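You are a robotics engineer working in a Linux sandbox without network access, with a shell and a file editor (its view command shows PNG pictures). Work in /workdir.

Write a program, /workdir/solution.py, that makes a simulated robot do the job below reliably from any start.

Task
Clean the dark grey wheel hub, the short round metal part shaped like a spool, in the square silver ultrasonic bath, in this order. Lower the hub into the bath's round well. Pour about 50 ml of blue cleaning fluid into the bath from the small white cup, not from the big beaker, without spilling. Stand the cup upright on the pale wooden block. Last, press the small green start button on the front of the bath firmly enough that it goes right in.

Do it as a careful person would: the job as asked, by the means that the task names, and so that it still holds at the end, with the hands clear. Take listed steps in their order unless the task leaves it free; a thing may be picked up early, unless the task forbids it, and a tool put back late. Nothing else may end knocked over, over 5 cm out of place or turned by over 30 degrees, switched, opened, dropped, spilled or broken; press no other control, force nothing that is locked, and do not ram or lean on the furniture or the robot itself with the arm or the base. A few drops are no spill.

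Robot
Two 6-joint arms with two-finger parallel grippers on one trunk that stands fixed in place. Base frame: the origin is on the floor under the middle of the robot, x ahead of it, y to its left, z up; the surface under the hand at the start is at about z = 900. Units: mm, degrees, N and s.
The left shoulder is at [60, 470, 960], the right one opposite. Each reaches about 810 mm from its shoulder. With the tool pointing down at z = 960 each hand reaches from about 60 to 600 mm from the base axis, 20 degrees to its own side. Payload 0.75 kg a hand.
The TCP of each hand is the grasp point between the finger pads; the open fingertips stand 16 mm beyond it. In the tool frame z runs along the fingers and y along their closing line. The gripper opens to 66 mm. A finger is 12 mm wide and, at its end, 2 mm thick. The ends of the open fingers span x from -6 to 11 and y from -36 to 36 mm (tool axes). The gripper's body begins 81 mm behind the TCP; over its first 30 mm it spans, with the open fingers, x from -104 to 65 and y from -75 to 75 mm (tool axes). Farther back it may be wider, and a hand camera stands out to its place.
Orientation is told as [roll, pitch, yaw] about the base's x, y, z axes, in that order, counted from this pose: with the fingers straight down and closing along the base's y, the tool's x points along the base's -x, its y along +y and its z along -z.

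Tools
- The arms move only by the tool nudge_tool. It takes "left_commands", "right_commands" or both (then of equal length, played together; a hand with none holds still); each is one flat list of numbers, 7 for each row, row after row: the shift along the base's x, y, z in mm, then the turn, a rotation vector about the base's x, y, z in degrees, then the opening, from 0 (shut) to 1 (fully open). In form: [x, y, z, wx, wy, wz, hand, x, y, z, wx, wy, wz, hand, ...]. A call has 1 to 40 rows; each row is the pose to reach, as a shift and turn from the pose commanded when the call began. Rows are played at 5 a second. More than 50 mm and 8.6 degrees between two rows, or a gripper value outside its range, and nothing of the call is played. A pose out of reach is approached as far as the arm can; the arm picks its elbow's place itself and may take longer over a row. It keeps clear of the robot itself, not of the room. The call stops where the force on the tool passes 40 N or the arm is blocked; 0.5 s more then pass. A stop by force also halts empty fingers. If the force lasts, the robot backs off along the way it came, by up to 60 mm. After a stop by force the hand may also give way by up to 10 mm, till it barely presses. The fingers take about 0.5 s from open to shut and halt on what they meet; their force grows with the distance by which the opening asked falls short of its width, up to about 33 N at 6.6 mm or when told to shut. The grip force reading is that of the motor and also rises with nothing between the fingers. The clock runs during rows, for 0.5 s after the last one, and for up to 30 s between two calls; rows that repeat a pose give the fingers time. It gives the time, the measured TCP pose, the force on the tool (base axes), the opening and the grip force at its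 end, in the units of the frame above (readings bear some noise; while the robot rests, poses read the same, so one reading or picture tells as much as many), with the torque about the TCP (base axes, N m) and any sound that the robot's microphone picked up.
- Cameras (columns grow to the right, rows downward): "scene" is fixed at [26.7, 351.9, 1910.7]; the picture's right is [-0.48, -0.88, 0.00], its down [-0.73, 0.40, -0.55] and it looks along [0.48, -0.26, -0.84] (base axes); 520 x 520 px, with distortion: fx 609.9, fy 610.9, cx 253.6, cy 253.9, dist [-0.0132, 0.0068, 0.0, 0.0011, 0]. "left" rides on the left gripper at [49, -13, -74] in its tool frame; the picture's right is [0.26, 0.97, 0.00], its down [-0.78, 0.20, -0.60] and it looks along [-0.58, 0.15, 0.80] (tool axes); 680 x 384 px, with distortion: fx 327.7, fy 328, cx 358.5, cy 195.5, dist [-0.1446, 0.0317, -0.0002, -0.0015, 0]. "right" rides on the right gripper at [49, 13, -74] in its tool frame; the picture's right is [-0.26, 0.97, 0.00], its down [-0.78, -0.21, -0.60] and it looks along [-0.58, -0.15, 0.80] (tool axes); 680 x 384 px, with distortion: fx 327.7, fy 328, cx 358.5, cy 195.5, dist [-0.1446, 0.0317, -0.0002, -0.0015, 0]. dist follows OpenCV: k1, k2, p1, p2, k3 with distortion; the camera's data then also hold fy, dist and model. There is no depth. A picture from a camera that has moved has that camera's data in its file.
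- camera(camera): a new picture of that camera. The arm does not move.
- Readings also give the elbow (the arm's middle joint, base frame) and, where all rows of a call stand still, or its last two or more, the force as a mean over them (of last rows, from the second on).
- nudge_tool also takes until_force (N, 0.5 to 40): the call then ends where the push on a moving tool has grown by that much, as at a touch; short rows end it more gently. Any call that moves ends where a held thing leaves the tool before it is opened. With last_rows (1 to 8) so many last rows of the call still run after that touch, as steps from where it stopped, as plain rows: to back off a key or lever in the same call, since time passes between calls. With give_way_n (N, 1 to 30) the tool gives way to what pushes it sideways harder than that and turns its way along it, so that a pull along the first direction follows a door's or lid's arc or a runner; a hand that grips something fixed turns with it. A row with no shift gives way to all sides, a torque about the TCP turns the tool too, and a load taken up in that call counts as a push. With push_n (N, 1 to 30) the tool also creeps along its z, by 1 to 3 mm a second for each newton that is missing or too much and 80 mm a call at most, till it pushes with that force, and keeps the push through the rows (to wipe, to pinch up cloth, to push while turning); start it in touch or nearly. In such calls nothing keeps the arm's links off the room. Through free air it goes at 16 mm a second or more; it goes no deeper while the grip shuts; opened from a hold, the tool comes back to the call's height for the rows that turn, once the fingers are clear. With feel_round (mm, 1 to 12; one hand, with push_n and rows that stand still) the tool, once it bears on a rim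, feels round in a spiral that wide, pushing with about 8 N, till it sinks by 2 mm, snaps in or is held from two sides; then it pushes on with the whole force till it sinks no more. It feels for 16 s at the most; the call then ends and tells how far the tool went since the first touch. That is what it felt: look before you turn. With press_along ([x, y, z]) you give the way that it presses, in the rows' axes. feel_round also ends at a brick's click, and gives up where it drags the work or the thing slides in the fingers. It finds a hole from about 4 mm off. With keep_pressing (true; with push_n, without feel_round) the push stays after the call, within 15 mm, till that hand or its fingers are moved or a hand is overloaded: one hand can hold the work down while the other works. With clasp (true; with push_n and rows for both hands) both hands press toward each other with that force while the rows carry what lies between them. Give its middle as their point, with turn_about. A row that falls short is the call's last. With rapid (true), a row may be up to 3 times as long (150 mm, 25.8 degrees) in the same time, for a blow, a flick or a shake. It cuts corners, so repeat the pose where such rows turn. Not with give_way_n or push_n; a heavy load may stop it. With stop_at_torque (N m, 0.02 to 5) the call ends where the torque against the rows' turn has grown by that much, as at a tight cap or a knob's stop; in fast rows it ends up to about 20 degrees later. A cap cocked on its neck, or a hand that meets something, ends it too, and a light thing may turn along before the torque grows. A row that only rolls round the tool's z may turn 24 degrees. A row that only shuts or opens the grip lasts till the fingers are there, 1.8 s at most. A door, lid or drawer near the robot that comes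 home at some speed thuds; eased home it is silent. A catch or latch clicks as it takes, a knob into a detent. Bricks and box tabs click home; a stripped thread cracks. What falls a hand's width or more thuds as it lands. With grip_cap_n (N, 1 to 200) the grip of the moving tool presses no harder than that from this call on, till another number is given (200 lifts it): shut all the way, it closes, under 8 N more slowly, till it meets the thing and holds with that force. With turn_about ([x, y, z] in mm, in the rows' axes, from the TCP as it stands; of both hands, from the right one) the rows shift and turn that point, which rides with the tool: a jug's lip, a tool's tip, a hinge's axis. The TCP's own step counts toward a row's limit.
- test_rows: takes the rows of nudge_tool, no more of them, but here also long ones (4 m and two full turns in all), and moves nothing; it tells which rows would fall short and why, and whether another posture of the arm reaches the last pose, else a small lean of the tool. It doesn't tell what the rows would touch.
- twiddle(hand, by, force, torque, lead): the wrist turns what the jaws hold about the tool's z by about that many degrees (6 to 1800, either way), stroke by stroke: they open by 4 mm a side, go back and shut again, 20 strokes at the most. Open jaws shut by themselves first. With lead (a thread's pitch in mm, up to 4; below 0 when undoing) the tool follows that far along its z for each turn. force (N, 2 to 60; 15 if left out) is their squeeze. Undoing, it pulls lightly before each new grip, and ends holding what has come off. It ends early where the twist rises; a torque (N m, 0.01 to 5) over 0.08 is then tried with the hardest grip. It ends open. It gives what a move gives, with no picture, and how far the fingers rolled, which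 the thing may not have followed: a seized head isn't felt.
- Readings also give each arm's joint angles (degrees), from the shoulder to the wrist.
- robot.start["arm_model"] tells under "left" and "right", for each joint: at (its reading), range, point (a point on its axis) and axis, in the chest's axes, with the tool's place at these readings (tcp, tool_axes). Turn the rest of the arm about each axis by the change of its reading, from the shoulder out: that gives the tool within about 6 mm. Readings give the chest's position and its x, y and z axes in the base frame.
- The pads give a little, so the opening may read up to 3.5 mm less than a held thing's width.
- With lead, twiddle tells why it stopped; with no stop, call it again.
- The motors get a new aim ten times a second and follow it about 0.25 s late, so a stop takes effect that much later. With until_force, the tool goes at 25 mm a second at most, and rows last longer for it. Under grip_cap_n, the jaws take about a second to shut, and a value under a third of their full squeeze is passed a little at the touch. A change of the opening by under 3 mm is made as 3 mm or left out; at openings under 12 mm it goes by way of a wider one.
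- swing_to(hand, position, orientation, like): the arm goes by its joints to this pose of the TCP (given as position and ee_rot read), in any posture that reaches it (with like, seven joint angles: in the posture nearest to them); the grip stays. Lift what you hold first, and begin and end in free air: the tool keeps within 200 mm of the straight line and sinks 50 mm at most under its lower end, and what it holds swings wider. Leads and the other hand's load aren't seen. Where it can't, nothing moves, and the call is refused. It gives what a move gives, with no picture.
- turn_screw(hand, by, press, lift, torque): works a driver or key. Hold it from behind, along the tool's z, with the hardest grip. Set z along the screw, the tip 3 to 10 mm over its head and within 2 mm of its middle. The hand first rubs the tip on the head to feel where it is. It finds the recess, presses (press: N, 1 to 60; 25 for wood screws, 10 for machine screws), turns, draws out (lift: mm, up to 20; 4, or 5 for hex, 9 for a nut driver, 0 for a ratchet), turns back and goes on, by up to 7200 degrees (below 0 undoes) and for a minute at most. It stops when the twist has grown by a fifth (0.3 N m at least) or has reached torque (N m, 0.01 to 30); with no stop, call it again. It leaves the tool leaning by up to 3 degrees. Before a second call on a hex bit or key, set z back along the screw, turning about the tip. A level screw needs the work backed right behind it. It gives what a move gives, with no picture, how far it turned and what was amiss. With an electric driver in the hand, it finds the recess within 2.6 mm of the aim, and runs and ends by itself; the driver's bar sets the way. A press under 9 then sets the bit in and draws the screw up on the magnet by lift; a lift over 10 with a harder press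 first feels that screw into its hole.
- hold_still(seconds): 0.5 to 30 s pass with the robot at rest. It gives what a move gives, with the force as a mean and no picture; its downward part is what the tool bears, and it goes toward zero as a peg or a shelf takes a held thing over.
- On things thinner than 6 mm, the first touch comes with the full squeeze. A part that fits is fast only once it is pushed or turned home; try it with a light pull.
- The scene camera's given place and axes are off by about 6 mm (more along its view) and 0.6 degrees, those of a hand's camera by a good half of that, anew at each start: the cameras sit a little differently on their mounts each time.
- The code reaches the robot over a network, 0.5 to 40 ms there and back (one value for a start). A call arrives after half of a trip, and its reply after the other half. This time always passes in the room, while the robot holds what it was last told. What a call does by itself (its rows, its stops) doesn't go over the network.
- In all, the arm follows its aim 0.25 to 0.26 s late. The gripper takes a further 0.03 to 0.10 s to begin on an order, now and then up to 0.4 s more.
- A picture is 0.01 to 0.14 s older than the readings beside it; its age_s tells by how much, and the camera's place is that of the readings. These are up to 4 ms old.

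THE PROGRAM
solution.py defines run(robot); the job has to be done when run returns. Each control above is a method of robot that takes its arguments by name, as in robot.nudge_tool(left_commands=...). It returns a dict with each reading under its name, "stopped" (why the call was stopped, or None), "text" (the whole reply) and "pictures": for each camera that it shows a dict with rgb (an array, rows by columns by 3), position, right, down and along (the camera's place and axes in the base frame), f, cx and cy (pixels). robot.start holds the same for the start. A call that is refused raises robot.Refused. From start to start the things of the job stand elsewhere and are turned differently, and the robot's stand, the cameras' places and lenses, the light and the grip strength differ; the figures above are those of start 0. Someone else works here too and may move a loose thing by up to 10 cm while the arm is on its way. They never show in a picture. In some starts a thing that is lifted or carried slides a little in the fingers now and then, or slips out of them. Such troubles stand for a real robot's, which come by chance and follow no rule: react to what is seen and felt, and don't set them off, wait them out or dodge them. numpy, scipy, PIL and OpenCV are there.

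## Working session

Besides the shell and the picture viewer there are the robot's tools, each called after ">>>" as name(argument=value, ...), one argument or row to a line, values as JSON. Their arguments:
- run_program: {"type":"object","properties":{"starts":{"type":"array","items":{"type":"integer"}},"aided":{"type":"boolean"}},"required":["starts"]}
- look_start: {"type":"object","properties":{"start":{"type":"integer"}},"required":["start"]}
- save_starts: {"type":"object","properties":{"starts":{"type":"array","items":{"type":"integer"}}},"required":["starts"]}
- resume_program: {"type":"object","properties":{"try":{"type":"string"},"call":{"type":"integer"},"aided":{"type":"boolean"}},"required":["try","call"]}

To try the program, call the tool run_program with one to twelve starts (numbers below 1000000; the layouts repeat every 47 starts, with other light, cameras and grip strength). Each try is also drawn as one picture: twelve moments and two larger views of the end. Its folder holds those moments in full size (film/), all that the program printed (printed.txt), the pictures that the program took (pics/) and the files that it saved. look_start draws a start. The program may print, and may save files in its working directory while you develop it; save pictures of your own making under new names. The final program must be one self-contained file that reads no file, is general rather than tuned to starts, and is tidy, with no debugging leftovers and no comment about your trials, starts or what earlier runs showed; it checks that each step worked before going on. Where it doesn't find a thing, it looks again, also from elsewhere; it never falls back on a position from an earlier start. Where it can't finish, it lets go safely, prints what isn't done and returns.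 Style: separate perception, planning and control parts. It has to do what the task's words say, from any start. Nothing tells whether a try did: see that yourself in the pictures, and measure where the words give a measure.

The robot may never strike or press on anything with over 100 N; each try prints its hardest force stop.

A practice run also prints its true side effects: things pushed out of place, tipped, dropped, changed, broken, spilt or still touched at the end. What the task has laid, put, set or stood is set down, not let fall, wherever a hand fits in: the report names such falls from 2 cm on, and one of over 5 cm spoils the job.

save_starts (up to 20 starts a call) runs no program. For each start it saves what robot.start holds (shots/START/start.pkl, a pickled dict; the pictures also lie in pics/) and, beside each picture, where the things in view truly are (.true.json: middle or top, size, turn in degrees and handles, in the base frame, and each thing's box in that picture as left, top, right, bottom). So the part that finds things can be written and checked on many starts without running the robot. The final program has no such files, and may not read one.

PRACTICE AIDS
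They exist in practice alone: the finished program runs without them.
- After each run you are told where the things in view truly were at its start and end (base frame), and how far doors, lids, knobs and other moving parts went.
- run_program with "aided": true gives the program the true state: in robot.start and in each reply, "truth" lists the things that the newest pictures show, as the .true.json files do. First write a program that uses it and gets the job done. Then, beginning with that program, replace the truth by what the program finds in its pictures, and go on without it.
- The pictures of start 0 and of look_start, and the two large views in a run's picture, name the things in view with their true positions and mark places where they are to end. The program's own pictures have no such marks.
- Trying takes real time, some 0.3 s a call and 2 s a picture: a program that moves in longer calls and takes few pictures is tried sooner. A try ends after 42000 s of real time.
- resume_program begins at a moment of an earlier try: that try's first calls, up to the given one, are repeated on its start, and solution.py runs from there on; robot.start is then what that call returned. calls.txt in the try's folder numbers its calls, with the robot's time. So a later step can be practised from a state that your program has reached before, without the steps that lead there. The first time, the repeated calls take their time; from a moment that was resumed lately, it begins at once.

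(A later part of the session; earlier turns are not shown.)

```bash
cd /workdir && cat src/a_head.py src/c_plan.py; cat dev/build.py dev/sub.py
```

```text
"""Cleans the wheel hub in the ultrasonic bath.

The hub is lowered into the well, 50 ml are poured in from the cup, the cup is
stood on the wooden block and the start button is pressed.

Parts: geometry, perception (outline models fitted to pictures), planning
(kinematics, clearance, choice of hand poses), control (arm motion, the steps).
Units are mm, degrees, N, s and ml; everything is in the robot's base frame.
"""
import itertools
import math
from dataclasses import dataclass, replace

import cv2
import numpy as np
from scipy.ndimage import map_coordinates
from scipy.spatial.transform import Rotation

# ----------------------------------------------------------------------------
# Geometry
# ----------------------------------------------------------------------------

BENCH_Z = 900.0
UP = np.array([0.0, 0.0, 1.0])
TOOL_DOWN = np.diag([-1.0, 1.0, -1.0])

HUB_RADIUS, HUB_SHOULDER_Z, HUB_TOP_Z, BEARING_RADIUS = 34.0, 45.0, 55.0, 16.0
WAIST_RADIUS, WAIST_Z = 21.0, 21.0  # of the hub
CUP_FOOT_RADIUS, CUP_RIM_RADIUS, CUP_HEIGHT = 28.2, 34.0, 70.0
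CUP_WALL, CUP_FLOOR = 1.5, 2.0
BEAKER_FOOT_RADIUS, BEAKER_RIM_RADIUS, BEAKER_HEIGHT = 43.0, 48.0, 130.0
BLOCK_HALF, BLOCK_HEIGHT = np.array([70.0, 45.0]), 34.0
BATH_HALF, BATH_TOP_Z, BATH_HEIGHT, PANEL_X = 100.0, 138.3, 142.0, -105.0
WELL_RADIUS, WELL_FLOOR_RADIUS, WELL_FLOOR_Z = 87.7, 82.0, 74.3
BUTTON, BUTTON_RADIUS = np.array([-113.0, -65.0, 35.0]), 9.8
DISPLAY_Y, DISPLAY_Z = (-4.4, 65.8), (22.5, 50.7)


def lattice(xs, ys, zs):
    return np.array([(x, y, z) for x in xs for y in ys for z in zs], float)


def turn(vector):
    """The rotation matrix of a rotation vector in degrees."""
    return Rotation.from_rotvec(np.asarray(vector, float), degrees=True).as_matrix()


def turn_vector(matrix):
    return Rotation.from_matrix(matrix).as_rotvec(degrees=True)


def about_y(angle):
    c, s = math.cos(math.radians(angle)), math.sin(math.radians(angle))
    return np.array([[c, 0.0, s], [0.0, 1.0, 0.0], [-s, 0.0, c]])


def about_z(angle):
    c, s = math.cos(math.radians(angle)), math.sin(math.radians(angle))
    return np.array([[c, -s, 0.0], [s, c, 0.0], [0.0, 0.0, 1.0]])


def bearing_of(vector):
    """The angle of a vector's horizontal part against the base's x."""
    return math.degrees(math.atan2(vector[1], vector[0]))


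def length(vector):
    return float(np.linalg.norm(vector))


def unit(vectors):
    vectors = np.asarray(vectors, float)
    return vectors / np.maximum(np.linalg.norm(vectors, axis=-1, keepdims=True), 1e-9)


def turn_between(start, end):
    """The least rotation that takes one direction to another."""
    axis = np.cross(start, end)
    return turn(unit(axis) * math.degrees(math.atan2(length(axis), np.dot(start, end))))


@dataclass(frozen=True, eq=False)
class Pose:
    at: np.ndarray
    axes: np.ndarray

    def __matmul__(self, other):
        return Pose(self.place(other.at), self.axes @ other.axes)

    def inverse(self):
        return Pose(-self.axes.T @ self.at, self.axes.T)

    def place(self, points):
        """Points of this pose's own frame in the outer frame."""
        return np.asarray(points, float) @ self.axes.T + self.at

    def local(self, points):
        return (np.asarray(points, float) - self.at) @ self.axes

    def shifted(self, shift):
        return Pose(self.at + shift, self.axes)

    def nudged(self, six, pivot):
        """Shifted by six[:3] and turned by six[3:] about a point of its own frame."""
        axes = turn(six[3:]) @ self.axes
        return Pose(self.place(pivot) + six[:3] - axes @ pivot, axes)

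    def upright(self, pivot=(0.0, 0.0, 0.0)):
        """The same pose with its lean taken out, about a point of its own frame."""
        axes = turn_between(self.axes[:, 2], UP) @ self.axes
        return Pose(self.place(pivot) - axes @ pivot, axes)

    @property
    def lean(self):
        return math.degrees(math.acos(np.clip(self.axes[2, 2], -1, 1)))


def standing(x, y, z=BENCH_Z, yaw=0.0):
    return Pose(np.array([x, y, z], float), about_z(yaw))


# ----------------------------------------------------------------------------
# Planning: the arm's kinematics
# ----------------------------------------------------------------------------

JOINTS = [0, 1, 3, 4, 5, 6]  # the six of the seven told joints that move
LEAST_BEND, EASY_BEND = 7.0, 50.0  # of the elbow
SLACK_BEND = 24.0  # below it, some degrees of the elbow hardly change the reach
TRAVEL_SLACK = 100.0


def aim(heading, tilt, rolled=False):
    """Tool axes that point outward by tilt from straight down; rolled puts the camera on top."""
    return about_z(heading) @ about_y(-tilt) @ TOOL_DOWN @ about_z(180.0 * rolled)


def resampled(path, marks, wanted):
    return np.stack([np.interp(wanted, marks, angles) for angles in np.transpose(path)], 1)


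class Kinematics:
    """A waist, two links in a vertical plane and a three-axis wrist that stays bent one way."""

    def __init__(self, start, side):
        model = start["arm_model"][side]
        shoulder, elbow, wrist = (np.array(model["point"][k], float) for k in (1, 3, 5))
        self.shoulder = np.array(start["chest position"], float) + shoulder
        self.flank = int(np.sign(self.shoulder[1]))  # 1 for the left arm, -1 for the right
        self.upper, self.fore = length(elbow - shoulder), length(wrist - elbow)
        self.hand = length(np.array(model["tcp"]) - wrist)
        sense = float(np.sign(model["axis"][0][2]))
        self.senses = np.array([sense, 1, 1, sense, 1, sense])
        outward = (elbow - shoulder) @ about_z(sense * model["at"][0])[:, 0]
        self.crank = math.degrees(math.atan2(outward, elbow[2] - shoulder[2])) - model["at"][1]
        self.limits = np.array(model["range"], float)[JOINTS]
        self.limits[2, 0], self.limits[4, 0] = self.crank, 0.0

    def read(self, angles):
        return np.array(angles, float)[JOINTS] * self.senses

    def elbow(self, q):
        return self.shoulder + (about_z(q[0]) @ about_y(q[1] + self.crank))[:, 2] * self.upper

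    def forward(self, q):
        forearm = about_z(q[0]) @ about_y(q[1] + q[2])
        axes = forearm @ about_z(q[3]) @ about_y(q[4]) @ about_z(q[5])
        return Pose(self.elbow(q) + forearm[:, 2] * self.fore + axes[:, 2] * self.hand, axes)

    def inverse(self, pose):
        """The joint angles for a tool pose; a pose too far off gives the stretched arm."""
        wrist = pose.at - pose.axes[:, 2] * self.hand - self.shoulder
        cosine = (wrist @ wrist - self.upper ** 2 - self.fore ** 2) / (2 * self.upper * self.fore)
        bend = max(math.acos(np.clip(cosine, -1, 1)), math.radians(LEAST_BEND))
        rise = (math.atan2(length(wrist[:2]), wrist[2])
                - math.atan2(self.fore * math.sin(bend), self.upper + self.fore * math.cos(bend)))
        return self.pointing([bearing_of(wrist), math.degrees(rise) - self.crank, math.degrees(bend) + self.crank], pose.axes)

    def pointing(self, q, axes):
        """The joint angles that keep waist, shoulder and elbow of q and give the tool these axes."""
        rest = (about_z(q[0]) @ about_y(q[1] + q[2])).T @ axes
        return np.r_[q[:3], bearing_of(rest[:, 2]), math.degrees(math.acos(np.clip(rest[2, 2], -1, 1))),
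                     bearing_of([-rest[2, 0], rest[2, 1]])]

    def with_elbow(self, q, elbow):
        """The joint angles with another elbow that, near full reach, give almost the same tool pose."""
        return self.pointing([q[0], q[1] - (elbow - q[2]) / 2, elbow], self.forward(q).axes)

    def bend(self, pose):
        return self.inverse(pose)[2] - self.crank

    def spare(self, pose):
        """By how many degrees the joints stay off their ends, the stretched arm and the straight wrist."""
        q = self.inverse(pose)
        return float(min((q - self.limits[:, 0] - [6, 4, 11, 7, 14, 7]).min(), (self.limits[:, 1] - 7 - q).min()))

    def heading(self, point):
        return bearing_of(point - self.shoulder)

    def distance(self, point):
        return length((point - self.shoulder)[:2])

    def outward(self, point):
        return about_z(self.heading(point))[:, 0]

    def swung(self, pose, angle):
        return standing(*self.shoulder, angle) @ pose.shifted(-self.shoulder)

    def strides(self, path):
        """How far the tool shifts and turns from each row of joint angles to the next."""
        poses = [self.forward(q) for q in path]
        return np.transpose([(length(b.at - a.at), length(turn_vector(b.axes @ a.axes.T))) for a, b in zip(poses, poses[1:])])

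    def way(self, q, end):
        """Joint angles along an even way round the shoulder, from q to a tool pose."""
        start, last = self.forward(q), self.inverse(end)
        if max(q[2], last[2]) - self.crank < SLACK_BEND and abs(q[2] - last[2]) < 6:
            last = self.with_elbow(last, q[2])
            end = self.forward(last)
        shares = np.linspace(0, 1, 3 + int(np.abs(last - q).max() / 2))[1:]
        swing, roll = self.heading(end.at) - self.heading(start.at), last[5] - q[5]
        end = self.swung(Pose(end.at, end.axes @ about_z(-roll)), -swing)
        six = np.r_[end.at - start.at, turn_vector(end.axes @ start.axes.T)]
        way = np.array([self.inverse(self.swung(start.nudged(share * six, np.zeros(3)), share * swing)) for share in shares])
        way[:, 5] = q[5] + (way[:, 5] - q[5] + 180) % 360 - 180 + shares * roll
        return list(way)

    def headroom(self, path):
        return min(headroom(self.forward(q).place(HAND_BODY)) for q in path)

    def arches(self, path, slack):
        """Legs that keep above a path, by at most slack mm, with shoulder and elbow rising and then sinking together."""
        shares = np.linspace(0, 1, 7)
        for apex in (0.0, 1.0, 0.5) if slack < TRAVEL_SLACK else (0.5, 0.0, 1.0):
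            even = resampled(path, np.linspace(0, 1, len(path)), np.r_[apex * shares, apex + (1 - apex) * shares[1:]])
            top, halves = even[:, 1:3].min(0), (even[:7, 1:3], even[:5:-1, 1:3])
            rising, sinking = (np.minimum(np.minimum.accumulate(half), half[0] + shares[:, None] * (top - half[0]))
                               for half in halves)
            arch = np.vstack([rising, sinking[-2::-1]])
            if (np.radians(even[:, 1:3] - arch) @ [self.upper + self.fore, self.fore]).max() <= slack:
                arch = np.array([self.pointing(np.r_[q[0], angles], self.forward(q).axes) for q, angles in zip(even, arch)])
                arch[:, 5] = even[:, 5] + (arch[:, 5] - even[:, 5] + 180) % 360 - 180
                if self.headroom(arch) > min(self.headroom(even) - 8, 28.0):
                    return [arch[:7], arch[6:]]
        even = resampled(path, np.linspace(0, 1, len(path)), np.linspace(0, 1, 13))
        return self.arches(even[:7], slack) + self.arches(even[6:], slack)

    def legs(self, path, slack, least_bend):
        """Splits a path so that near full reach shoulder and elbow never turn against each other.

        If they do, their friction reads as a force large enough to stop the arm.
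        """
        steps, legs, end = np.diff(path, axis=0), [path[:1]], 0
        for stretched, run in itertools.groupby(np.minimum(path[1:, 2], path[:-1, 2]) < least_bend + self.crank):
            start, end = end, end + len(list(run))
            opposed = start + np.flatnonzero(stretched * steps[start:end, 1] * steps[start:end, 2] < 0)
            parts = [path[start:end + 1]]
            if len(opposed):
                parts = self.arches(path[opposed[0]:opposed[-1] + 2], slack)
                parts[0] = np.vstack([path[start:opposed[0]], parts[0]])
                parts[-1] = np.vstack([parts[-1], path[opposed[-1] + 2:end + 1]])
            legs[-1:] = [np.vstack([legs[-1], parts[0][1:]]), *parts[1:]]
        return [leg for leg in legs if np.ptp(leg, axis=0).max() > 0.15] or [path]

    def pitched(self, pose, pivot, angle):
        return pose.nudged(np.r_[0, 0, 0, np.cross(self.outward(pivot), UP) * angle], pose.local(pivot))

    def leaned(self, pose, pivot, most):
        """The pose, pitched up about a point by the least angle that brings it in reach; None if none does."""
        tipped = (self.pitched(pose, pivot, angle) for angle in range(most + 1))
        return next((pose for pose in tipped if self.spare(pose) > 0), None)

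    def carried(self, pose, pivot, shift):
        """The pose with a point of it shifted; near full reach it pitches about that point, so that the elbow keeps its bend."""
        bend, pose, pivot, angle = min(self.bend(pose), EASY_BEND), pose.shifted(shift), pivot + shift, -25.0
        if bend == EASY_BEND <= self.bend(pose):
            return pose
        for step in 30.0 / 2 ** np.arange(11):
            angle += step * (self.bend(self.pitched(pose, pivot, angle + step)) < bend)
        return self.pitched(pose, pivot, angle)


class Calibration:
    """How far the joints truly stand from their readings, learnt from what is seen to be level."""
    DOUBT = np.array([0.2, 0.7, 1.0, 2.0, 2.5, 2.5])

    def __init__(self, kinematics):
        self.kinematics, self.offsets, self.covariance = kinematics, np.zeros(6), np.diag(self.DOUBT ** 2)
        self.last = np.zeros(6)

    def learn(self, q, seen, height, noise):
        """A Kalman step for a level thing at a known height; seen is its pose in the tool's frame."""
        def faults(offsets):
            pose = self.kinematics.forward(q + offsets) @ seen
            return np.r_[np.degrees(pose.axes[:2, 2]), pose.at[2] - height]

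        self.covariance += np.diag(self.DOUBT ** 2) * 0.2 * min(np.abs(q - self.last).sum() / 150, 1.0)
        slopes = np.stack([(faults(self.offsets + 0.1 * step) - faults(self.offsets)) / 0.1 for step in np.eye(6)], 1)
        fault, expected = faults(self.offsets), slopes @ self.covariance @ slopes.T + np.diag(noise) ** 2
        surprise = fault @ np.linalg.solve(expected, fault)
        gain = self.covariance @ slopes.T @ np.linalg.inv(expected) * min(1.0, 12.0 / max(surprise, 1e-6))
        self.offsets = self.offsets - gain @ fault
        self.covariance -= gain @ slopes @ self.covariance
        self.last = q


# ----------------------------------------------------------------------------
# Planning: clearance
# ----------------------------------------------------------------------------

CABINET_EDGE = np.array([680.0, 1280.0])  # x and z of the lower front edge of the cabinets over the bench
HAND_BODY = np.vstack([
    lattice((-32, 26), np.linspace(-75, 75, 7), (-78, -120)),  # the fingers' rail
    lattice((-26, 26), (-35, 0, 35), (-150, -185, -220)),  # the wrist
    lattice((50,), (-22, 0, 22), (-62, -82)), lattice((66,), (-22, 0, 22), (-71,)),  # the camera
    [(x, y, z) for x, z in ((-107, -113), (-98, -87), (-80, -78), (-90, -122), (-72, -130)) for y in (-22, 22)]])  # the bracket
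HUB_BODY = np.vstack([ring(HUB_RADIUS, z, 0, 16)[:, :3] for z in (0.0, 42.0)])
CUP_BODY = np.vstack([ring(CUP_FOOT_RADIUS, 0.0, 0, 16)[:, :3], ring(CUP_RIM_RADIUS, CUP_HEIGHT, 0, 16)[:, :3]])
< truncated lines 318-472 >
...inematics, [backed(hub @ grip, back) for back in (0, 70)], FULL_OPENING, things, [LYING_HUB])
        options.append((value - 0.1 * abs(lean) - rolled if value and value > 8 else None, grip))
    return best_of(options)


def plan_righting(kinematics, things, grip, spot):
    """Tool poses that set the hub, held by its waist, on its foot's edge near a spot, and draw back as it rocks upright."""
    hub, options = grip.inverse() @ ON_ITS_SIDE, []
    for x, y, swing in lattice((0, 40), (-40, 0, 40), range(-45, 46, 15)):
        place = spot + [x, y, 0]
        heading = kinematics.heading(place) + swing
        ahead = about_z(heading)[:, 0]
        down = Pose(place + 25 * ahead, aim(heading, RIGHTING_TILT, rolled=hub.axes[0, 2] > 0))
        down = down.shifted((BENCH_Z - (down @ hub).place(HUB_BODY)[:, 2].min()) * UP)
        poses = [down, down.shifted(-50 * ahead)]
        value = merit(kinematics, poses, FULL_OPENING, things)
        room = clearance(np.vstack([place + HUB_BODY, (down @ hub).place(HUB_BODY)]), things)
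        options.append((value and value + min(room, 20) - 0.1 * math.hypot(x, y) - 0.05 * abs(swing), poses))
    return best_of(options)


def plan_cup_grip(kinematics, things, favoured):
    """The heading of the grip and to which side of the arm's plane it swings."""
    cup, options = things[CUP].upright(), []
    for side in (1, -1):
        for rank, swing in enumerate(ROLLED_SWINGS):
            heading = kinematics.heading(cup.at) + side * swing
            grip = on(cup, cup_grip(heading))
            value = merit(kinematics, [grip, backed(grip, 60), backed(grip, 0, 75)], FULL_OPENING, things, [CUP])
            options.append((value and value - 0.3 * rank - (side != favoured), (heading, side)))
    return best_of(options)


def turned_to(tool, heading):
    """A tool pose in a round thing's frame, turned about that thing's axis to this heading."""
    return standing(0, 0, 0, heading - bearing_of(tool.axes[:, 2])) @ tool


def way_down(kinematics, bath, down, pivot):
    """Tool poses down into the well: in over its middle, or as much nearer as the cabinets above it demand."""
    outward, way = kinematics.outward(pivot), []
    sideways = np.cross(UP, outward)
    for rise, share, most_back in ((100, 1.0, 90), (84, 1.0, 38), (62, 0.8, 32), (42, 0.4, 22), (20, 0.0, 0)):
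        shift, back = rise * UP + share * sideways * (sideways @ (bath.at - pivot)), outward @ (bath.at - pivot)
        while back < most_back and headroom(kinematics.carried(down, pivot, shift).place(HAND_BODY)) < 30:
            shift, back = shift - 4 * outward, back + 4
        way.append(kinematics.carried(down, pivot, shift))
    return way + [down]


def plan_well(kinematics, bath, grip, side):
    """The merit and the tool poses of the best way down into the well, to its side away from the pour."""
    bath, options = bath.upright(), []
    for aside, swing in itertools.product((85, 70, 55, 40, 25), (0, -12, 12, 22)):
        spot = bath.at - HUB_OFF_MIDDLE * about_z(kinematics.heading(bath.at) + side * aside)[:, 0]
        tool = turned_to(grip, kinematics.heading(spot) + kinematics.flank * swing)
        pivot = spot + (WELL_FLOOR_Z + 25) * UP
        down = kinematics.leaned(tool.shifted(spot + WELL_FLOOR_Z * UP), pivot, 10)
        if down:
            lean = (down @ grip.inverse()).lean
            way = way_down(kinematics, bath, down.shifted(UP * HUB_RADIUS * math.sin(math.radians(lean))), pivot)
            hand = np.vstack([hand_points(pose, HUB_OPENING) for pose in way])
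            room = min(gaps(BATH, bath, hand).min(), 18.0) + min(gaps(BATH, bath, down.place(HAND_BODY)).min(), 14.0)
            value = (room + min(headroom(hand), 25.0) + 0.22 * min(kinematics.bend(down), 30.0)
                     + 0.15 * aside - 0.7 * lean - 0.03 * abs(swing))
            if min(kinematics.spare(pose) for pose in way) > -2:
                options.append((value, (value, way)))
    return best_of(options) or (None, None)


def plan_low_carry(kinematics, things, tool, grip):
    """Tool poses that take the lifted hub toward the bath, low over the bench and wide of everything.

    From their end the way up to the well does not pass over the cup.  There are none if no such way is clear.
    """
    def room(pose):
        return clearance(np.vstack([hand_points(pose, HUB_OPENING), (pose @ grip.inverse()).place(HUB_BODY)]), things)

    bath, least, options = things[BATH].upright(), min(room(tool) - 3, 28.0), []
    for x, y, swing in lattice(range(-180, -360, -35), range(-150, 151, 25), (0, 20, 40)):
        spot = np.r_[bath.place([x, y, 0])[:2], (tool @ grip.inverse()).at[2]]
        end = turned_to(grip, kinematics.heading(spot) + kinematics.flank * swing).shifted(spot)
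        if room(end) < 28 or kinematics.spare(end) < 0:
            continue
        off_cup = gaps(CUP, things[CUP], np.linspace(spot, bath.at + 30 * UP, 12)).min()
        value = min(off_cup, 80) - 0.4 * math.hypot(x, y) - 0.2 * swing
        corner = kinematics.swung(tool, 0.8 * (kinematics.heading(end.at) - kinematics.heading(tool.at)))
        options += [(value + min(room(end), 45), [end]), (value + min(room(end), room(corner), 45) - 5, [corner, end])]
    for _, poses in sorted(options, key=lambda option: -option[0]):
        way = [q for a, b in zip([tool] + poses, poses) for q in kinematics.way(kinematics.inverse(a), b)]
        if all(room(kinematics.forward(q)) > least for q in way):
            return poses
    return []


def plan_hub_tilt(kinematics, bath, side):
    """How far the hand has to tilt on the hub so that it reaches into the well."""
    return best_of([(plan_well(kinematics, bath, hub_grip(0, tilt), side)[0], tilt) for tilt in (25, 30, 35, 40)])


@dataclass(frozen=True, eq=False)
class Pour:
    """Tips the held cup, sideways and forward, by rolling the last joint alone."""
    level: Pose  # the tool before it rolls
    grip: Pose
    side: int

    def rolled(self, roll):
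        return Pose(self.level.at, self.level.axes @ about_z(-self.side * roll))

    def tool(self, tilt):
        rolls = np.arange(0.0, 171.0, 5.0)
        leans = np.maximum.accumulate([(self.rolled(roll) @ self.grip.inverse()).lean for roll in rolls])
        return self.rolled(np.interp(tilt, leans, rolls))

    def shifted(self, shift):
        return replace(self, level=self.level.shifted(shift))


def tilt_leaving(volume):
    """How far a brisk pour tips the cup to leave these ml in it; some stay beyond what it would keep at rest."""
    return tilt_keeping(0.83 * volume)


def stream(cup):
    """Where the fluid may fall from a tilted cup: off its foot, off its lip and thrown past the lip."""
    way = unit(cup.axes[:, 2] * [1, 1, 0])
    down = unit(cup.axes[:, 2] * cup.axes[2, 2] - UP)
    lip = cup.place(UP * CUP_HEIGHT) + CUP_RIM_RADIUS * down
    return np.array([cup.at + CUP_FOOT_RADIUS * down, lip, lip + 25 * way])[:, :2]


def plan_pour(kinematics, things, grip, side, tilts):
    """The lowest pour over these tilts whose stream stays well inside the rim and misses the hub."""
    bath, hub, options = things[BATH].upright(), things[HUB].upright(), []
    for swing, pitch in lattice((0, -10, -20), (40, 45, 50, 55, 60), (0,))[:, :2]:
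        heading = kinematics.heading(bath.at) + side * swing
        middle = Pour(Pose(bath.at + (BATH_HEIGHT + 24) * UP, aim(heading, pitch, rolled=True)), grip, side)
        tools = [middle.tool(tilt) for tilt in tilts]
        cups = [tool @ grip.inverse() for tool in tools]
        if cups[-1].lean < tilts[-1] - 1:
            continue
        hand = np.vstack([hand_points(tool, 2 * CUP_FOOT_RADIUS) for tool in tools])
        body, falls = np.vstack([cup.place(CUP_BODY) for cup in cups]), np.array([stream(cup) for cup in cups[1:]])
        for shift in lattice(range(-48, 49, 8), range(-56, 57, 8), (0,)) @ about_z(heading).T:
            inside = WELL_RADIUS - np.linalg.norm(falls + (shift - bath.at)[:2], axis=2).max()
            if inside < 15:
                continue
            off_hub = np.linalg.norm(falls[:, 1:] + (shift - hub.at)[:2], axis=2).min() - HUB_RADIUS
            for rise in range(0, 60, 4):
                moved = shift + rise * UP
                if min(gaps(BATH, bath, hand + moved).min() - 4, gaps(BATH, bath, body + moved).min(),
                       (body + moved)[:, 2].min() - hub.at[2] - HUB_TOP_Z) > 11:
                    break
            spare = min(kinematics.spare(tool.shifted(moved)) for tool in tools)
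            if spare > 0:
                value = min(inside, 35) + 0.7 * min(off_hub, 25) - 0.3 * rise - 0.2 * pitch + 0.2 * min(spare, 15)
                options.append((value, middle.shifted(moved)))
    return best_of(options)


def before_pour(kinematics, pour):
    """The tool with the cup upright over the well."""
    at = pour.level.at - 30 * kinematics.outward(pour.level.at)
    at[2] = max(at[2] + 12, TRAVEL_Z - 10)
    pose = Pose(at, turned_to(pour.grip, kinematics.heading(at) + ROLLED_SWINGS[0] * pour.side).axes)
    return kinematics.leaned(pose, at, 20) or pose


def after_pour(kinematics, pour, bend):
    """Joint angles with the cup righted and lifted by the shoulder, and with the elbow then bent at least so far.

    At the top the hand pitches down, to keep off the cabinets.
    """
    q = kinematics.inverse(pour.level)
    upright = turned_to(pour.grip, ROLLED_SWINGS[0] * pour.side).axes
    bent = kinematics.pointing([q[0], q[1], max(q[2], bend + kinematics.crank)], about_z(q[0]) @ upright)
    while kinematics.forward(bent).at[2] < HUB_TRAVEL_Z and bent[1] > -30:
        bent = kinematics.pointing(bent - np.eye(6)[1], about_z(q[0]) @ upright)
    return kinematics.pointing([q[0], bent[1], q[2]], about_z(q[0]) @ about_y(0.7 * (bent[2] - q[2])) @ upright), bent


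def stand_poses(kinematics, grip, spot, heading):
    """The tool with the held cup over a spot and with the cup on it; None if that is out of reach."""
    down = kinematics.leaned(turned_to(grip, heading).shifted(spot), spot, 14)
    if not down:
        return None
    down = down.shifted(UP * CUP_FOOT_RADIUS * math.sin(math.radians((down @ grip.inverse()).lean)))
    return kinematics.carried(down, spot, 40 * UP), down


def plan_stand(kinematics, things, grip, side, spot):
    """The merit and the hand's heading for standing the cup on a spot."""
    options = []
    for rank, swing in enumerate(ROLLED_SWINGS):
        heading = kinematics.heading(spot) + side * swing
        poses = stand_poses(kinematics, grip, spot, heading)
        value = poses and merit(kinematics, [*poses, withdrawn(kinematics, poses[1])], FULL_OPENING, things, [CUP])
        if value is not None:
            options.append((value - 1.5 * (poses[1] @ grip.inverse()).lean - 0.3 * rank, heading))
    return max(options, default=(None, None))


def press_pose(bath, axes, depth=0.0):
    """The tool with the shut fingertips' foremost corner on the middle of the button, or so much deeper."""
    return Pose(bath.place(BUTTON + [depth, 0, 0]) - axes @ [FINGER_TIP_X[0], 0, FINGER_TIP_Z], axes)


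def before_button(bath, axes):
    return press_pose(bath, axes, -45.0).shifted(30 * UP)


def plan_press(kinematics, things):
    """The merit and the tool's axes for pressing the button."""
    bath, options = things[BATH].upright(), []
    for tilt, swing in itertools.product((56, 50, 44), (0, -12, 12, -22, 22, -30, 30, -36, 36, -44, 44)):
        axes = aim(bearing_of(bath.axes[:, 0]) + swing, tilt)
        pressing, way = press_pose(bath, axes), [before_button(bath, axes).shifted(up * UP) for up in (0, 35, 70)]
        values = [merit(kinematics, way, FULL_OPENING, things), merit(kinematics, [pressing], 0.0, things, [BATH])]
        if None not in values and gaps(BATH, bath, pressing.place(HAND_BODY)).min() > 9:
            options.append((min(values) - 0.15 * abs(swing) + 0.3 * (tilt - 56), swing, axes))
    return max(options, key=lambda option: option[0], default=(None, None, None))[::2]


@dataclass(frozen=True, eq=False)
class Ending:
    """Where on the block the cup is stood, in which heading of the hand, and the tool's axes at the button."""
    spot: np.ndarray
    heading: float
    press: np.ndarray


def plan_ending(kinematics, things, grip, side):
    """Picks among the spots that bear the cup's whole foot one that leaves room to press the button."""
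    block, options = things[BLOCK].upright(BLOCK.pivot), []
    for x, y in ((0, 0), (-17, 0), (17, 0), (0, -8), (0, 8), (-32, -7), (-32, 7), (32, -7), (32, 7)):
        spot = block.place([x, y, BLOCK_HEIGHT])
        standing_value, heading = plan_stand(kinematics, things, grip, side, spot)
        if heading is not None:
            pressing_value, press = plan_press(kinematics, {**things, CUP: standing(*spot)})
            if press is not None:
                options.append((standing_value + pressing_value - 0.15 * abs(x) - 0.4 * abs(y), Ending(spot, heading, press)))
    return best_of(options)


def plan_watch(kinematics, view, mount, points):
    """A pose for the idle hand, out of the working arm's way, in which its camera sees most of these groups of points."""
    inward, options = -kinematics.flank, []
    places = [230, 40 * inward, 270], [330, 20 * inward, 300]
    for place, heading, pitch in itertools.product(places, range(50, 101, 5), range(110, 141, 5)):
        along = about_z(inward * heading) @ about_y(pitch) @ UP
        right = unit(np.cross(UP, along))
        view.pose = Pose(kinematics.shoulder + place, np.c_[right, np.cross(along, right), along])
        tool = view.pose @ mount.inverse()
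        shares = [view.shows(view.project(group)).mean() for group in points]
        options.append((min(shares) + sum(shares) if kinematics.spare(tool) > 0 else None, tool))
    return best_of(options)
import sys,glob,base64,pickle
# usage: build.py [final] [extra.py ...] [ckpt.pkl]
args=sys.argv[1:]; final='final' in args
parts=[open(f).read() for f in sorted(glob.glob('/workdir/src/*.py'))]
if final:
    text='\n\n'.join(parts); text=''.join(l for l in text.splitlines(True) if '# DEV' not in l)
    import re; text=re.sub(r'\n{4,}','\n\n\n',text)
else:
    text='\n\n'.join(parts+[open('/workdir/dev/devlib.py').read()]+[open(a).read() for a in args if a.endswith('.py')])
    ck=[a for a in args if a.endswith('.pkl')]
    if ck:
        b=open(ck[0],'rb').read(); print('call',pickle.loads(b)['calls'])
        text+='\ndef run(robot):\n    resumed(dev_restore(robot,%r))\n'%base64.b64encode(b).decode()
    text+='''
_run = run
def run(robot):
    try: _run(Counted(robot))
    finally: dev_dump()
'''
open('/workdir/solution.py','w').write(text)
compile(text,'solution.py','exec')
def sub(p,old,new):
    s=open(p).read(); assert s.count(old)==1,(p,old,s.count(old)); open(p,'w').write(s.replace(old,new))
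H,V,P,C,J=['/workdir/src/'+n for n in('a_head.py','b_percep.py','c_plan.py','d_control.py','e_job.py')]
```

```bash
cd /workdir && sed -n 296,340p src/e_job.py; cat src/d_control.py
```

```text
        arm = self.arm
        if self.held and arm.width > 20:
            self.eyes.recall(self.held)
            for _ in range(2):
                arm.travel(self.on_clear_spot().shifted(25 * UP), HUB_TRAVEL_Z, within=3.0)
                self.grip = self.eyes.held(self.held, self.grip)[0] or self.grip
            arm.lower(self.on_clear_spot())
            arm.perform(self.release(FULL_OPENING), free=False)
        self.held = None
        motion = Motion(arm).fingers(FULL_OPENING, 1)
        arm.perform(motion.through(withdrawn(self.kinematics, arm.tool)) if arm.tool.at[2] < TRAVEL_Z else motion)

    # The steps

    def look_round(self):
        self.survey([BATH, BEAKER, CUP, HUB, BLOCK])
        self.hand_over()
        self.find(BATH, 400)
        if self.hand_over():
            self.find(BATH, 400)
        self.succeeds(lambda: self.find(BEAKER, 280))
        self.watch.park()

    def right_hub(self):
        """Takes the hub that has fallen on its side by its waist and stands it up where it last stood."""
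        arm, things = self.arm, self.things
        area = area_of(HUB, self.kinematics.flank)
        things[LYING_HUB] = required(fallen_hub(self.surveys[0], self.surveys[-1], things, *area), "find the hub")
        if not self.visit(LYING_HUB, 220, around=28.0):
            raise Setback("the hub does not lie where it seemed to")
        grip = required(plan_waist_grip(self.kinematics, things), "reach the lying hub")
        spot = things[LYING_HUB].at if self.hub_spot is None else self.hub_spot
        arm.travel(backed(things[LYING_HUB] @ grip, 70), TRAVEL_Z, within=3.0)
        arm.opening = WAIST_OPENING
        for back in (45, 20, 0):
            self.confirm(LYING_HUB)
            if (things[LYING_HUB] @ grip).axes[:, 1] @ arm.tool.axes[:, 1] < 0:  # from so near, its two ends look alike
                things[LYING_HUB] = things[LYING_HUB] @ standing(0, 0, 0, 180)
            arm.move(backed(things[LYING_HUB] @ grip, back), within=1.5 if back else None, pace=0.6, free=back > 0)
            print("  off", (backed(things[LYING_HUB] @ grip, back).local(arm.tool.at)).round(1))  # DEV
        arm.grip(HUB_FORCE)
        say("  waist", arm.width)  # DEV
        self.lift(LYING_HUB, 2 * WAIST_RADIUS)
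        down, back = required(plan_righting(self.kinematics, things, self.grip, spot), "stand the hub up")
        arm.travel(down.shifted(25 * UP), TRAVEL_Z, within=3.0)
# ----------------------------------------------------------------------------
# Control: the arm
# ----------------------------------------------------------------------------

ROW_SHIFT, ROW_JOINT_TURNS = 18.0, np.array([4.0, 3.0, 4.0, 6.0, 4.0, 9.0])  # for each row, at a pace of 1
PLAIN_ROW, MOST_ROW_TURN, ROWS_A_CALL = (49.0, 8.4), 23.0, 40
STRETCHED_PACE = 1.6
JOINT_FRICTION = np.array([0.12, 0.7, 0.5, 0.25, 0.22, 0.22])  # degrees by which a joint trails its command
MOST_SAG = np.array([1.0, 5.0, 4.0, 2.5, 3.0, 2.5])


class Setback(Exception):
    """A step has gone wrong; a new attempt may mend that."""


def friction_share(bend):
    """How large friction reads as a force at this bend of the elbow, against its peak at 20 degrees."""
    ratio = math.sin(math.radians(bend / 2)) / math.sin(math.radians(10.0))
    return 2 * ratio / (1 + ratio ** 2)


def eased(count, depth):
    """Shares of a way for so many rows, slower at both ends."""
    shares = np.linspace(0, 1, 1 + count)
    return shares - depth * np.sin(2 * np.pi * shares) / (2 * np.pi)


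class Motion:
    """Rows of joint commands to be played in one go; each leads the wanted angles by the joints' friction and sag."""

    def __init__(self, arm):
        self.arm, self.kinematics = arm, arm.kinematics
        self.q, self.lead, self.opening = arm.q, arm.command - arm.q, arm.opening
        self.senses, self.rows = np.zeros(6), []

    @property
    def offsets(self):
        return self.arm.calibration.offsets

    @property
    def tool(self):
        return self.kinematics.forward(self.q + self.offsets)

    def path(self, poses):
        path = [self.q + self.offsets]
        for pose in poses:
            path += self.kinematics.way(path[-1], pose)
        return np.array(path) - self.offsets

    def hold(self, rows):
        self.rows += [np.r_[self.q + self.lead, self.opening]] * rows
        return self

    def fingers(self, opening, rows=0):
        self.opening = opening
        return self.hold(rows)

    def relax(self):
        """Takes back the lead, so that the joints press on nothing."""
        self.lead, self.senses = self.arm.sag, np.zeros(6)
        return self.hold(1)

    def push(self, shift):
        """Shifts the command further into what the tool touches."""
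        command = self.q + self.lead
        self.lead = self.kinematics.way(command, self.kinematics.forward(command).shifted(shift))[-1] - self.q
        return self.hold(2)

    def step(self, before, q, least):
        arm, moving = self.arm, np.abs(q - before) > least
        self.q, self.senses = q, np.where(moving, np.sign(q - before), self.senses)
        self.lead = np.where(moving, arm.sag + self.senses * arm.friction, self.lead)
        if moving[1] != moving[2] and q[2] - self.kinematics.crank < arm.wary_bend:
            busy, idle = (1, 2) if moving[1] else (2, 1)
            self.lead[idle], self.senses[idle] = arm.sag[idle] + 0.3 * self.senses[busy] * arm.friction[idle], 0.0
        self.hold(1)

    def along(self, path, pace=1.0, slack=15.0):
        for number, leg in enumerate(self.kinematics.legs(path, slack, self.arm.wary_bend)):
            self.hold(2 if number else 0)
            shifts, turns = self.kinematics.strides(leg)
            rows = np.c_[shifts / ROW_SHIFT, np.abs(np.diff(leg, axis=0)) / ROW_JOINT_TURNS].max(1) + 1e-6
            stretched = np.minimum(leg[1:, 2], leg[:-1, 2]) - self.kinematics.crank < self.arm.wary_bend
            marks = np.r_[0.0, np.cumsum(rows / np.where(stretched, min(pace, STRETCHED_PACE), pace))]
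            for count in itertools.count(1 + int(max(marks[-1], turns.sum() / MOST_ROW_TURN))):
                angles = resampled(leg, marks, marks[-1] * eased(count, 0.4 if pace < 2 else 0.6))
                if self.kinematics.strides(angles)[1].max() < MOST_ROW_TURN:
                    break
            for before, q in zip(angles, angles[1:]):
                self.step(before, q, 0.05 / len(angles))
        return self

    def through(self, *poses, pace=1.0, slack=15.0):
        return self.along(self.path(poses), pace, slack)

    def straight(self, q, pace):
        """Turns all joints evenly to these angles."""
        return self.along(np.linspace(self.q, q - self.offsets, 12), pace)

    def roll(self, pose, rate):
        """Turns the last joint alone to where this pose has it, at so many degrees a second."""
        change = np.eye(6)[5] * (self.kinematics.inverse(pose) - self.offsets - self.q)
        angles = self.q + eased(1 + int(5 * length(change) / rate), 0.5)[:, None] * change
        for before, q in zip(angles, angles[1:]):
            self.step(before, q, 1e-6)
        return self


class Arm:
    """Brings one arm's joints to wanted readings, and learns their friction and sag as it goes."""

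    def __init__(self, robot, side):
        self.robot, self.side = robot, side
        self.kinematics = Kinematics(robot.start, side)
        self.calibration = Calibration(self.kinematics)
        self.take(robot.start)
        self.command, self.opening, self.home = self.q, FULL_OPENING, self.tool
        self.sag, self.friction, self.senses = np.zeros(6), JOINT_FRICTION.copy(), np.zeros(6)
        self.false_forces, self.clicked = [], False

    def take(self, reply):
        self.reply, self.width = reply, reply[self.side + "_width"]
        self.q = self.kinematics.read(reply[self.side + "_joint angles"])

    @property
    def tool(self):
        return self.kinematics.forward(self.q + self.calibration.offsets)

    @property
    def wary_bend(self):
        """The elbow's bend below which the joints' friction may read as a force that stops the arm."""
        peak = np.percentile(self.false_forces, 85) if len(self.false_forces) > 3 else 45.0
        return max((bend for bend in range(20, 70) if peak * friction_share(bend) > 35.0), default=0)

    def within_limits(self, commands):
        return np.clip(commands, self.kinematics.limits[:, 0] + 6, self.kinematics.limits[:, 1] - 6)

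    def swing(self, command):
        """Goes to a joint command in a way that makes the commanded pose known exactly."""
        self.command = self.within_limits(command)
        pose, like = self.kinematics.forward(self.command), np.zeros(7)
        like[JOINTS] = self.command * self.kinematics.senses
        angles = Rotation.from_matrix(pose.axes @ TOOL_DOWN).as_euler("xyz", degrees=True)
        try:
            self.take(self.robot.swing_to(hand=self.side, position=pose.at.tolist(), orientation=angles.tolist(),
                                          like=like.tolist()))
        except self.robot.Refused as refusal:
            self.command = self.q
            raise Setback("the arm cannot swing there: %s" % refusal)
        dev_move(self, [self.command])  # DEV

    def play(self, rows, **options):
        """Plays rows of joint commands and openings; tells whether all of them ran."""
        commands = self.within_limits(rows[:, :6])
        poses = [self.kinematics.forward(q) for q in [self.command, *commands]]
        if np.any(self.kinematics.strides([self.command, *commands]).max(1) > PLAIN_ROW):
            options["rapid"] = True
        flat = np.ravel([np.r_[pose.at - poses[0].at, turn_vector(pose.axes @ poses[0].axes.T), opening / FULL_OPENING]
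                         for pose, opening in zip(poses[1:], rows[:, 6])])
        try:
            self.take(self.robot.nudge_tool(**{self.side + "_commands": flat.tolist()}, **options))
        except self.robot.Refused as refusal:
            raise Setback("a move was refused: %s" % refusal)
        self.command, self.opening = commands[-1], rows[-1, 6]
        self.clicked = self.clicked or "click" in str(self.reply.get("heard"))
        dev_move(self, commands)  # DEV
        return not self.reply["stopped"] and not any("out of reach" in key for key in self.reply)

    def perform(self, motion, free=True, **options):
        """Plays a motion and tells whether it ran to its end; a slip or a real obstacle is a setback."""
        start, rows = self.q, np.array(motion.hold(1).rows)
        for part in np.array_split(rows, -(-len(rows) // ROWS_A_CALL)):
            if not self.play(part, **options):
                reason = self.reply["stopped"] or "a pose is out of reach"
                self.swing(self.q + self.sag)
                if "left the tool" in reason or self.reply["stopped"] or self.q[2] - self.kinematics.crank > 65:
                    raise Setback(reason)
                self.false_forces = [max(self.false_forces + [40.0]) + 4] * 20
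                return False
        if free:
            self.learn(motion, short=np.abs(self.q - start).max() < 6)
        return True

    def learn(self, motion, short):
        """What a joint trails by in free air is its sag plus its friction; a short move back tells the two apart.

        Near full reach the elbow comes to rest anywhere within some degrees, which tells nothing.
        """
        senses, bend = motion.senses, self.q[2] - self.kinematics.crank
        lead = self.command - (self.q if bend > EASY_BEND - 5 else self.kinematics.with_elbow(self.q, motion.q[2]))
        surplus = senses * (lead - self.sag) - self.friction
        friction = self.friction + 0.35 * surplus * (short & (senses * self.senses < 0))
        self.friction = np.clip(friction, 0.4 * JOINT_FRICTION, 2.0 * JOINT_FRICTION)
        self.sag = np.clip(np.where(senses != 0, lead - senses * self.friction, self.sag), -MOST_SAG, MOST_SAG)
        self.senses = np.where(senses != 0, senses, self.senses)
        if senses[1] * senses[2] < 0 and bend < 100:
            self.false_forces.append(length(self.reply[self.side + "_force"]) / friction_share(bend))

    def follow(self, path, pace=1.0, slack=15.0, free=True, after=None):
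        """Leads the joints along a path, at once after another motion if one is given; takes it up again after a stop."""
        stalls = 0
        for _ in range(10):
            before = self.tool
            if self.perform((after or Motion(self)).along(path, pace, slack), free):
                return
            stalls = stalls + 1 if length(self.tool.at - before.at) < 5 else 0
            if stalls > 3:
                break
            nearest = np.abs(path - self.q)[:, :5].sum(1).argmin()
            path, after = np.vstack([self.q, path[min(nearest + 1, len(path) - 1):]]), None
        raise Setback("the arm is blocked")

    def move(self, *poses, within=None, pace=1.0, slack=15.0, free=True, after=None):
        """Moves the tool through poses and, if asked, homes in till it is within some mm of the last."""
        path = (after or Motion(self)).path(poses)
        self.follow(path, pace, slack, free, after)
        goal = self.kinematics.forward(path[-1] + self.calibration.offsets)
        dev_err(self, goal, 0)  # DEV
        for _ in range(6 if within else 0):
            tool = self.tool
            if max(length(goal.at - tool.at), 1.5 * length(turn_vector(goal.axes @ tool.axes.T))) < within:
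                break
            self.follow(np.array([self.q, path[-1]]))
            dev_err(self, goal, _ + 1)  # DEV

    def travel(self, pose, height, within=None, pace=1.3):
        """Moves the tool to a pose by way of a safe height."""
        self.move(*route(self.kinematics, self.tool, pose, height), within=within, pace=pace, slack=TRAVEL_SLACK)

    def lower(self, pose, pace=0.6):
        """Leads the tool below a pose till it stays behind; tells whether it is borne at about the pose's height."""
        above = np.inf
        for depth in (10.0, 18.0, 26.0):
            self.move(pose.shifted(-depth * UP), pace=pace, slack=25.0, free=False)
            before, above = above, self.tool.at[2] - pose.at[2]
            print("  lower", depth, (self.tool.at - pose.at).round(1), self.reply["t"])  # DEV
            if abs(above) < 4.0 or before - above < 2.5 or above + depth > 22.0:
                return above < 20.0
        return False

    def grip(self, force):
        """Shuts the fingers on a thing; a light grip takes longer."""
        self.perform(Motion(self).fingers(0.0, 3 if force > 30 else 7), grip_cap_n=force)
```

```bash
cd /workdir && sed -n 192,352p src/c_plan.py; ls runs | tail -5; cat runs/045_start3032/printed.txt | grep -v offsets | tail -70
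```

```text
    lattice((-26, 26), (-35, 0, 35), (-150, -185, -220)),  # the wrist
    lattice((50,), (-22, 0, 22), (-62, -82)), lattice((66,), (-22, 0, 22), (-71,)),  # the camera
    [(x, y, z) for x, z in ((-107, -113), (-98, -87), (-80, -78), (-90, -122), (-72, -130)) for y in (-22, 22)]])  # the bracket
HUB_BODY = np.vstack([ring(HUB_RADIUS, z, 0, 16)[:, :3] for z in (0.0, 42.0)])
CUP_BODY = np.vstack([ring(CUP_FOOT_RADIUS, 0.0, 0, 16)[:, :3], ring(CUP_RIM_RADIUS, CUP_HEIGHT, 0, 16)[:, :3]])


def hand_points(tool, opening):
    blade = np.vstack([FINGER_BLADE, (FINGER_BLADE[[0, 1]] + FINGER_BLADE[[6, 5]]) / 2, FINGER_ROOT])
    return tool.place(np.vstack([HAND_BODY, finger_points(blade, 1, opening), finger_points(blade, -1, opening)]))


def arm_points(kinematics, tool, opening):
    wrist, elbow = tool.at - tool.axes[:, 2] * kinematics.hand, kinematics.elbow(kinematics.inverse(tool))
    forearm = wrist + np.linspace(0, 0.7, 5)[:, None] * (elbow - wrist) - 35 * UP
    sideways = 30 * np.cross(kinematics.outward(wrist), UP)
    return np.vstack([hand_points(tool, opening), forearm + sideways, forearm - sideways])


def gaps(shape, pose, points):
    """How far each point is from a standing thing; below zero inside it."""
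    local = pose.upright().local(points)
    radius, above = np.linalg.norm(local[:, :2], axis=1), local[:, 2] - shape.height
    if shape in (BLOCK, BATH):
        beyond = np.abs(local[:, :2]) - (BLOCK_HALF if shape is BLOCK else (-PANEL_X, BATH_HALF))
        beside = np.linalg.norm(np.maximum(beyond, 0), axis=1) + np.minimum(beyond.max(1), 0)
        if shape is BATH:
            beside = np.maximum(beside, WELL_RADIUS - 3 - radius)
    else:
        beside = radius - (BEAKER_RIM_RADIUS if shape is BEAKER else CUP_RIM_RADIUS)
    return np.hypot(np.maximum(beside, 0), np.maximum(above, 0)) + np.minimum(np.maximum(beside, above), 0)


def headroom(points):
    short = CABINET_EDGE - points[:, ::2]
    return (np.linalg.norm(np.maximum(short, 0), axis=1) + np.minimum(short.max(1), 0)).min()


def clearance(points, things, skip=()):
    return min(100.0, headroom(points), *[gaps(shape, pose, points).min() for shape, pose in things.items() if shape not in skip])


def merit(kinematics, poses, opening, things, skip=()):
    """How good a row of tool poses is: by its clearance, then by its joints' room; None if out of reach."""
    spare = min(kinematics.spare(pose) for pose in poses)
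    if spare <= -1:
        return None
    room = clearance(np.vstack([arm_points(kinematics, pose, opening) for pose in poses]), things, skip)
    bend = min(kinematics.bend(pose) for pose in poses)
    return min(room, 15.0) + 0.2 * min(room, 40.0) + 0.3 * min(spare, 12.0) + 0.1 * min(bend, EASY_BEND)


def best_of(options):
    """The plan with the highest merit among (merit, plan) pairs; None if there is none."""
    options = [option for option in options if option[0] is not None]
    return max(options, key=lambda option: option[0])[1] if options else None


# ----------------------------------------------------------------------------
# Planning: hand poses for the steps
# ----------------------------------------------------------------------------

HUB_OPENING, WAIST_OPENING = 40.0, 54.0
CUP_GRIP_TILT, RIGHTING_TILT = 45.0, 50.0
FLAT_WIDTH, SKEW_WIDTH, MOST_SKEW = 29.2, 31.5, 20.0  # the bearing is not quite round; it is held best where it is narrowest
TRAVEL_Z, HUB_TRAVEL_Z, HUB_OFF_MIDDLE = 1105.0, 1135.0, 37.0
CROSSING_REACH, MACHINES_Z = 620.0, 1110.0  # beyond this reach machines of this height may stand on the bench
ROLLED_SWINGS = (20, 12, 28, 36, 45, 55)  # heading against the arm's plane; without it the last joint is at its end


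def hub_grip(heading, tilt):
    """The tool in the hub's frame: the fingertips' low corners beside the bearing, on the shoulder."""
    axes = aim(heading, tilt)
    return Pose(about_z(heading) @ [-1.5, 0, HUB_SHOULDER_Z] - axes @ [FINGER_TIP_X[1], 0, FINGER_TIP_Z], axes)


def pinched_height(grip):
    """How many mm of the hub's bearing lie between the fingers' faces."""
    heights = np.linspace(HUB_SHOULDER_Z, HUB_TOP_Z, 41)
    x, _, z = grip.local(np.outer(heights, UP)).T
    behind = FINGER_TIP_Z - z
    between = (behind > 0) & (x > FINGER_TIP_X[0] - 0.34 * behind) & (x < FINGER_TIP_X[1] + 0.25 * behind)
    return float(between.mean() * np.ptp(heights))


def cup_grip(heading):
    """The tool in the cup's frame: the fingers round its narrow foot, the camera over its mouth."""
    axes = aim(heading, CUP_GRIP_TILT, rolled=True)
    return Pose(about_z(heading) @ [2.0, 0, 13.0] - axes @ [FINGER_TIP_X[0], 0, FINGER_TIP_Z], axes)


def on(thing, grip):
    """A grip that is given along the base's axes, set on a thing as it was seen."""
    return Pose(thing.at, turn_between(UP, thing.axes[:, 2])) @ grip


def backed(pose, back, up=0.0):
    return pose.shifted(-back * pose.axes[:, 2] + up * UP)


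def withdrawn(kinematics, tool):
    """Back and up from what the open fingers stand round; the hand pitches down so that the elbow keeps its bend."""
    ahead, wrist = unit(tool.axes[:, 2] * [1, 1, 0]), -kinematics.hand * UP
    reach = tool.place(wrist) - kinematics.shoulder
    back = np.clip(80 * reach[2] / max(reach @ ahead, 150.0), 0, 50) + 5
    return tool.nudged(np.r_[80 * UP - back * ahead, 15 * np.cross(UP, ahead)], wrist)


def route(kinematics, start, end, height):
    """Tool poses from one place to another that pass at this height, short of the bench's back or higher over it."""
    if length((end.at - start.at)[:2]) < 30 and abs(kinematics.inverse(end)[5] - kinematics.inverse(start)[5]) < 45:
        return [end]
    reach = np.inf
    if abs(kinematics.heading(end.at) - kinematics.heading(start.at)) > 12:
        reach = max(CROSSING_REACH, min(kinematics.distance(start.at), kinematics.distance(end.at)) - 25)
        height = max(height, np.interp(reach - CROSSING_REACH, (0, 40), (height, MACHINES_Z + 55)))

    def raised(pose, least_bend):
        pose = pose.shifted(UP * max(height - pose.at[2], 0.0))
        for _ in range(30):
            if kinematics.bend(pose) < least_bend or kinematics.distance(pose.at) > reach:
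                pose = pose.shifted(-8 * kinematics.outward(pose.at))
        return pose

    bends = [min(kinematics.bend(pose), EASY_BEND) - 1 for pose in (start, end)]
    return [raised(start, bends[0]), raised(end, bends[1]), end]


def plan_view(kinematics, mount, things, point, distance, tilts, side=0):
    """A clear pose from which the hand's camera sees a point over the fingertips; rolled if a side is given."""
    options = []
    for rank, tilt in enumerate(tilts):
        for farther in (0, 40, -40, 80, -80):
            for swing in (20, 30, 45) if side else (0,):
                axes = aim(kinematics.heading(point) + side * swing, tilt, rolled=side != 0)
                pose = Pose(point - axes @ mount.place(np.array([0, -0.15, 1]) * (distance + farther)), axes)
                if clearance(hand_points(pose, FULL_OPENING), things) > 30 and pose.at[2] > BENCH_Z + 60:
                    value = merit(kinematics, [pose], FULL_OPENING, things)
                    options.append((value and value - rank - 0.05 * abs(farther) - 0.02 * swing, pose))
    return best_of(options)


def plan_hub_grip(kinematics, things, tilt):
    """The heading of the grip, with room to turn it a little either way."""
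    hub, options = things[HUB].upright(), []
    for swing in range(-45, 46, 15):
        heading = kinematics.heading(hub.at) + swing
        grips = [on(hub, hub_grip(heading + turned, tilt)) for turned in (0, MOST_SKEW, -MOST_SKEW)]
        value = merit(kinematics, [backed(grips[0], 50, 10), *grips], FULL_OPENING, things, [HUB])
        options.append((value and value - 0.05 * abs(swing), heading))
    return best_of(options)


def plan_waist_grip(kinematics, things):
    """The tool in the lying hub's frame: the fingers between its flanges, their tips a little past its axis."""
    hub, options = things[LYING_HUB].upright(), []
    for rolled, lean in itertools.product((False, True), (0, -15, 15, -30, 30)):
        axes = turn([lean, 0, 0]) @ aim(0.0, 0.0, rolled)
        grip = Pose(HUB_RADIUS * UP - axes @ [2.0, 0, FINGER_TIP_Z - 7], axes)
        value = merit(kinematics, [backed(hub @ grip, back) for back in (0, 70)], FULL_OPENING, things, [LYING_HUB])
        options.append((value - 0.1 * abs(lean) - rolled if value and value > 8 else None, grip))
044_start3032
044_start3037
044_start3042
044_start3047
045_start3032
  closed on 29.2
SETBACK 117.0 the cup has slid in the fingers
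SETBACK 166.5 the cup is nowhere to be seen
SETBACK 192.6 the cup is nowhere to be seen
SETBACK 228.2 the cup is nowhere to be seen
NOT DONE pour the fluid
```

```bash
cd /workdir && ls runs/045_start3032; ls runs/045_start3032/* | head -40; for f in runs/045_start3032/*.txt; do echo $f; wc -l $f; done; grep -n "grip\|fluid\|SETBACK\|cup lean" runs/045_start3032/log*.txt 2>/dev/null | head -40
```

```text
calls.txt
film
film.png
log.pkl
out.txt
pics
printed.txt
solution.py
runs/045_start3032/calls.txt
runs/045_start3032/film.png
runs/045_start3032/log.pkl
runs/045_start3032/out.txt
runs/045_start3032/printed.txt
runs/045_start3032/solution.py

runs/045_start3032/film:
00_0s.png
01_16s.png
02_32s.png
03_50s.png
04_74s.png
05_90s.png
06_108s.png
07_132s.png
08_158s.png
09_184s.png
10_210s.png
11_230s.png

runs/045_start3032/pics:
000_left.json
000_left.png
000_right.json
000_right.png
000_scene.json
000_scene.png
002_scene.json
002_scene.png
005_left.json
005_left.png
007_left.json
007_left.png
008_right.json
008_right.png
012_left.json
012_left.png
013_right.json
013_right.png
runs/045_start3032/calls.txt
139 runs/045_start3032/calls.txt
runs/045_start3032/out.txt
130 runs/045_start3032/out.txt
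runs/045_start3032/printed.txt
6 runs/045_start3032/printed.txt
```

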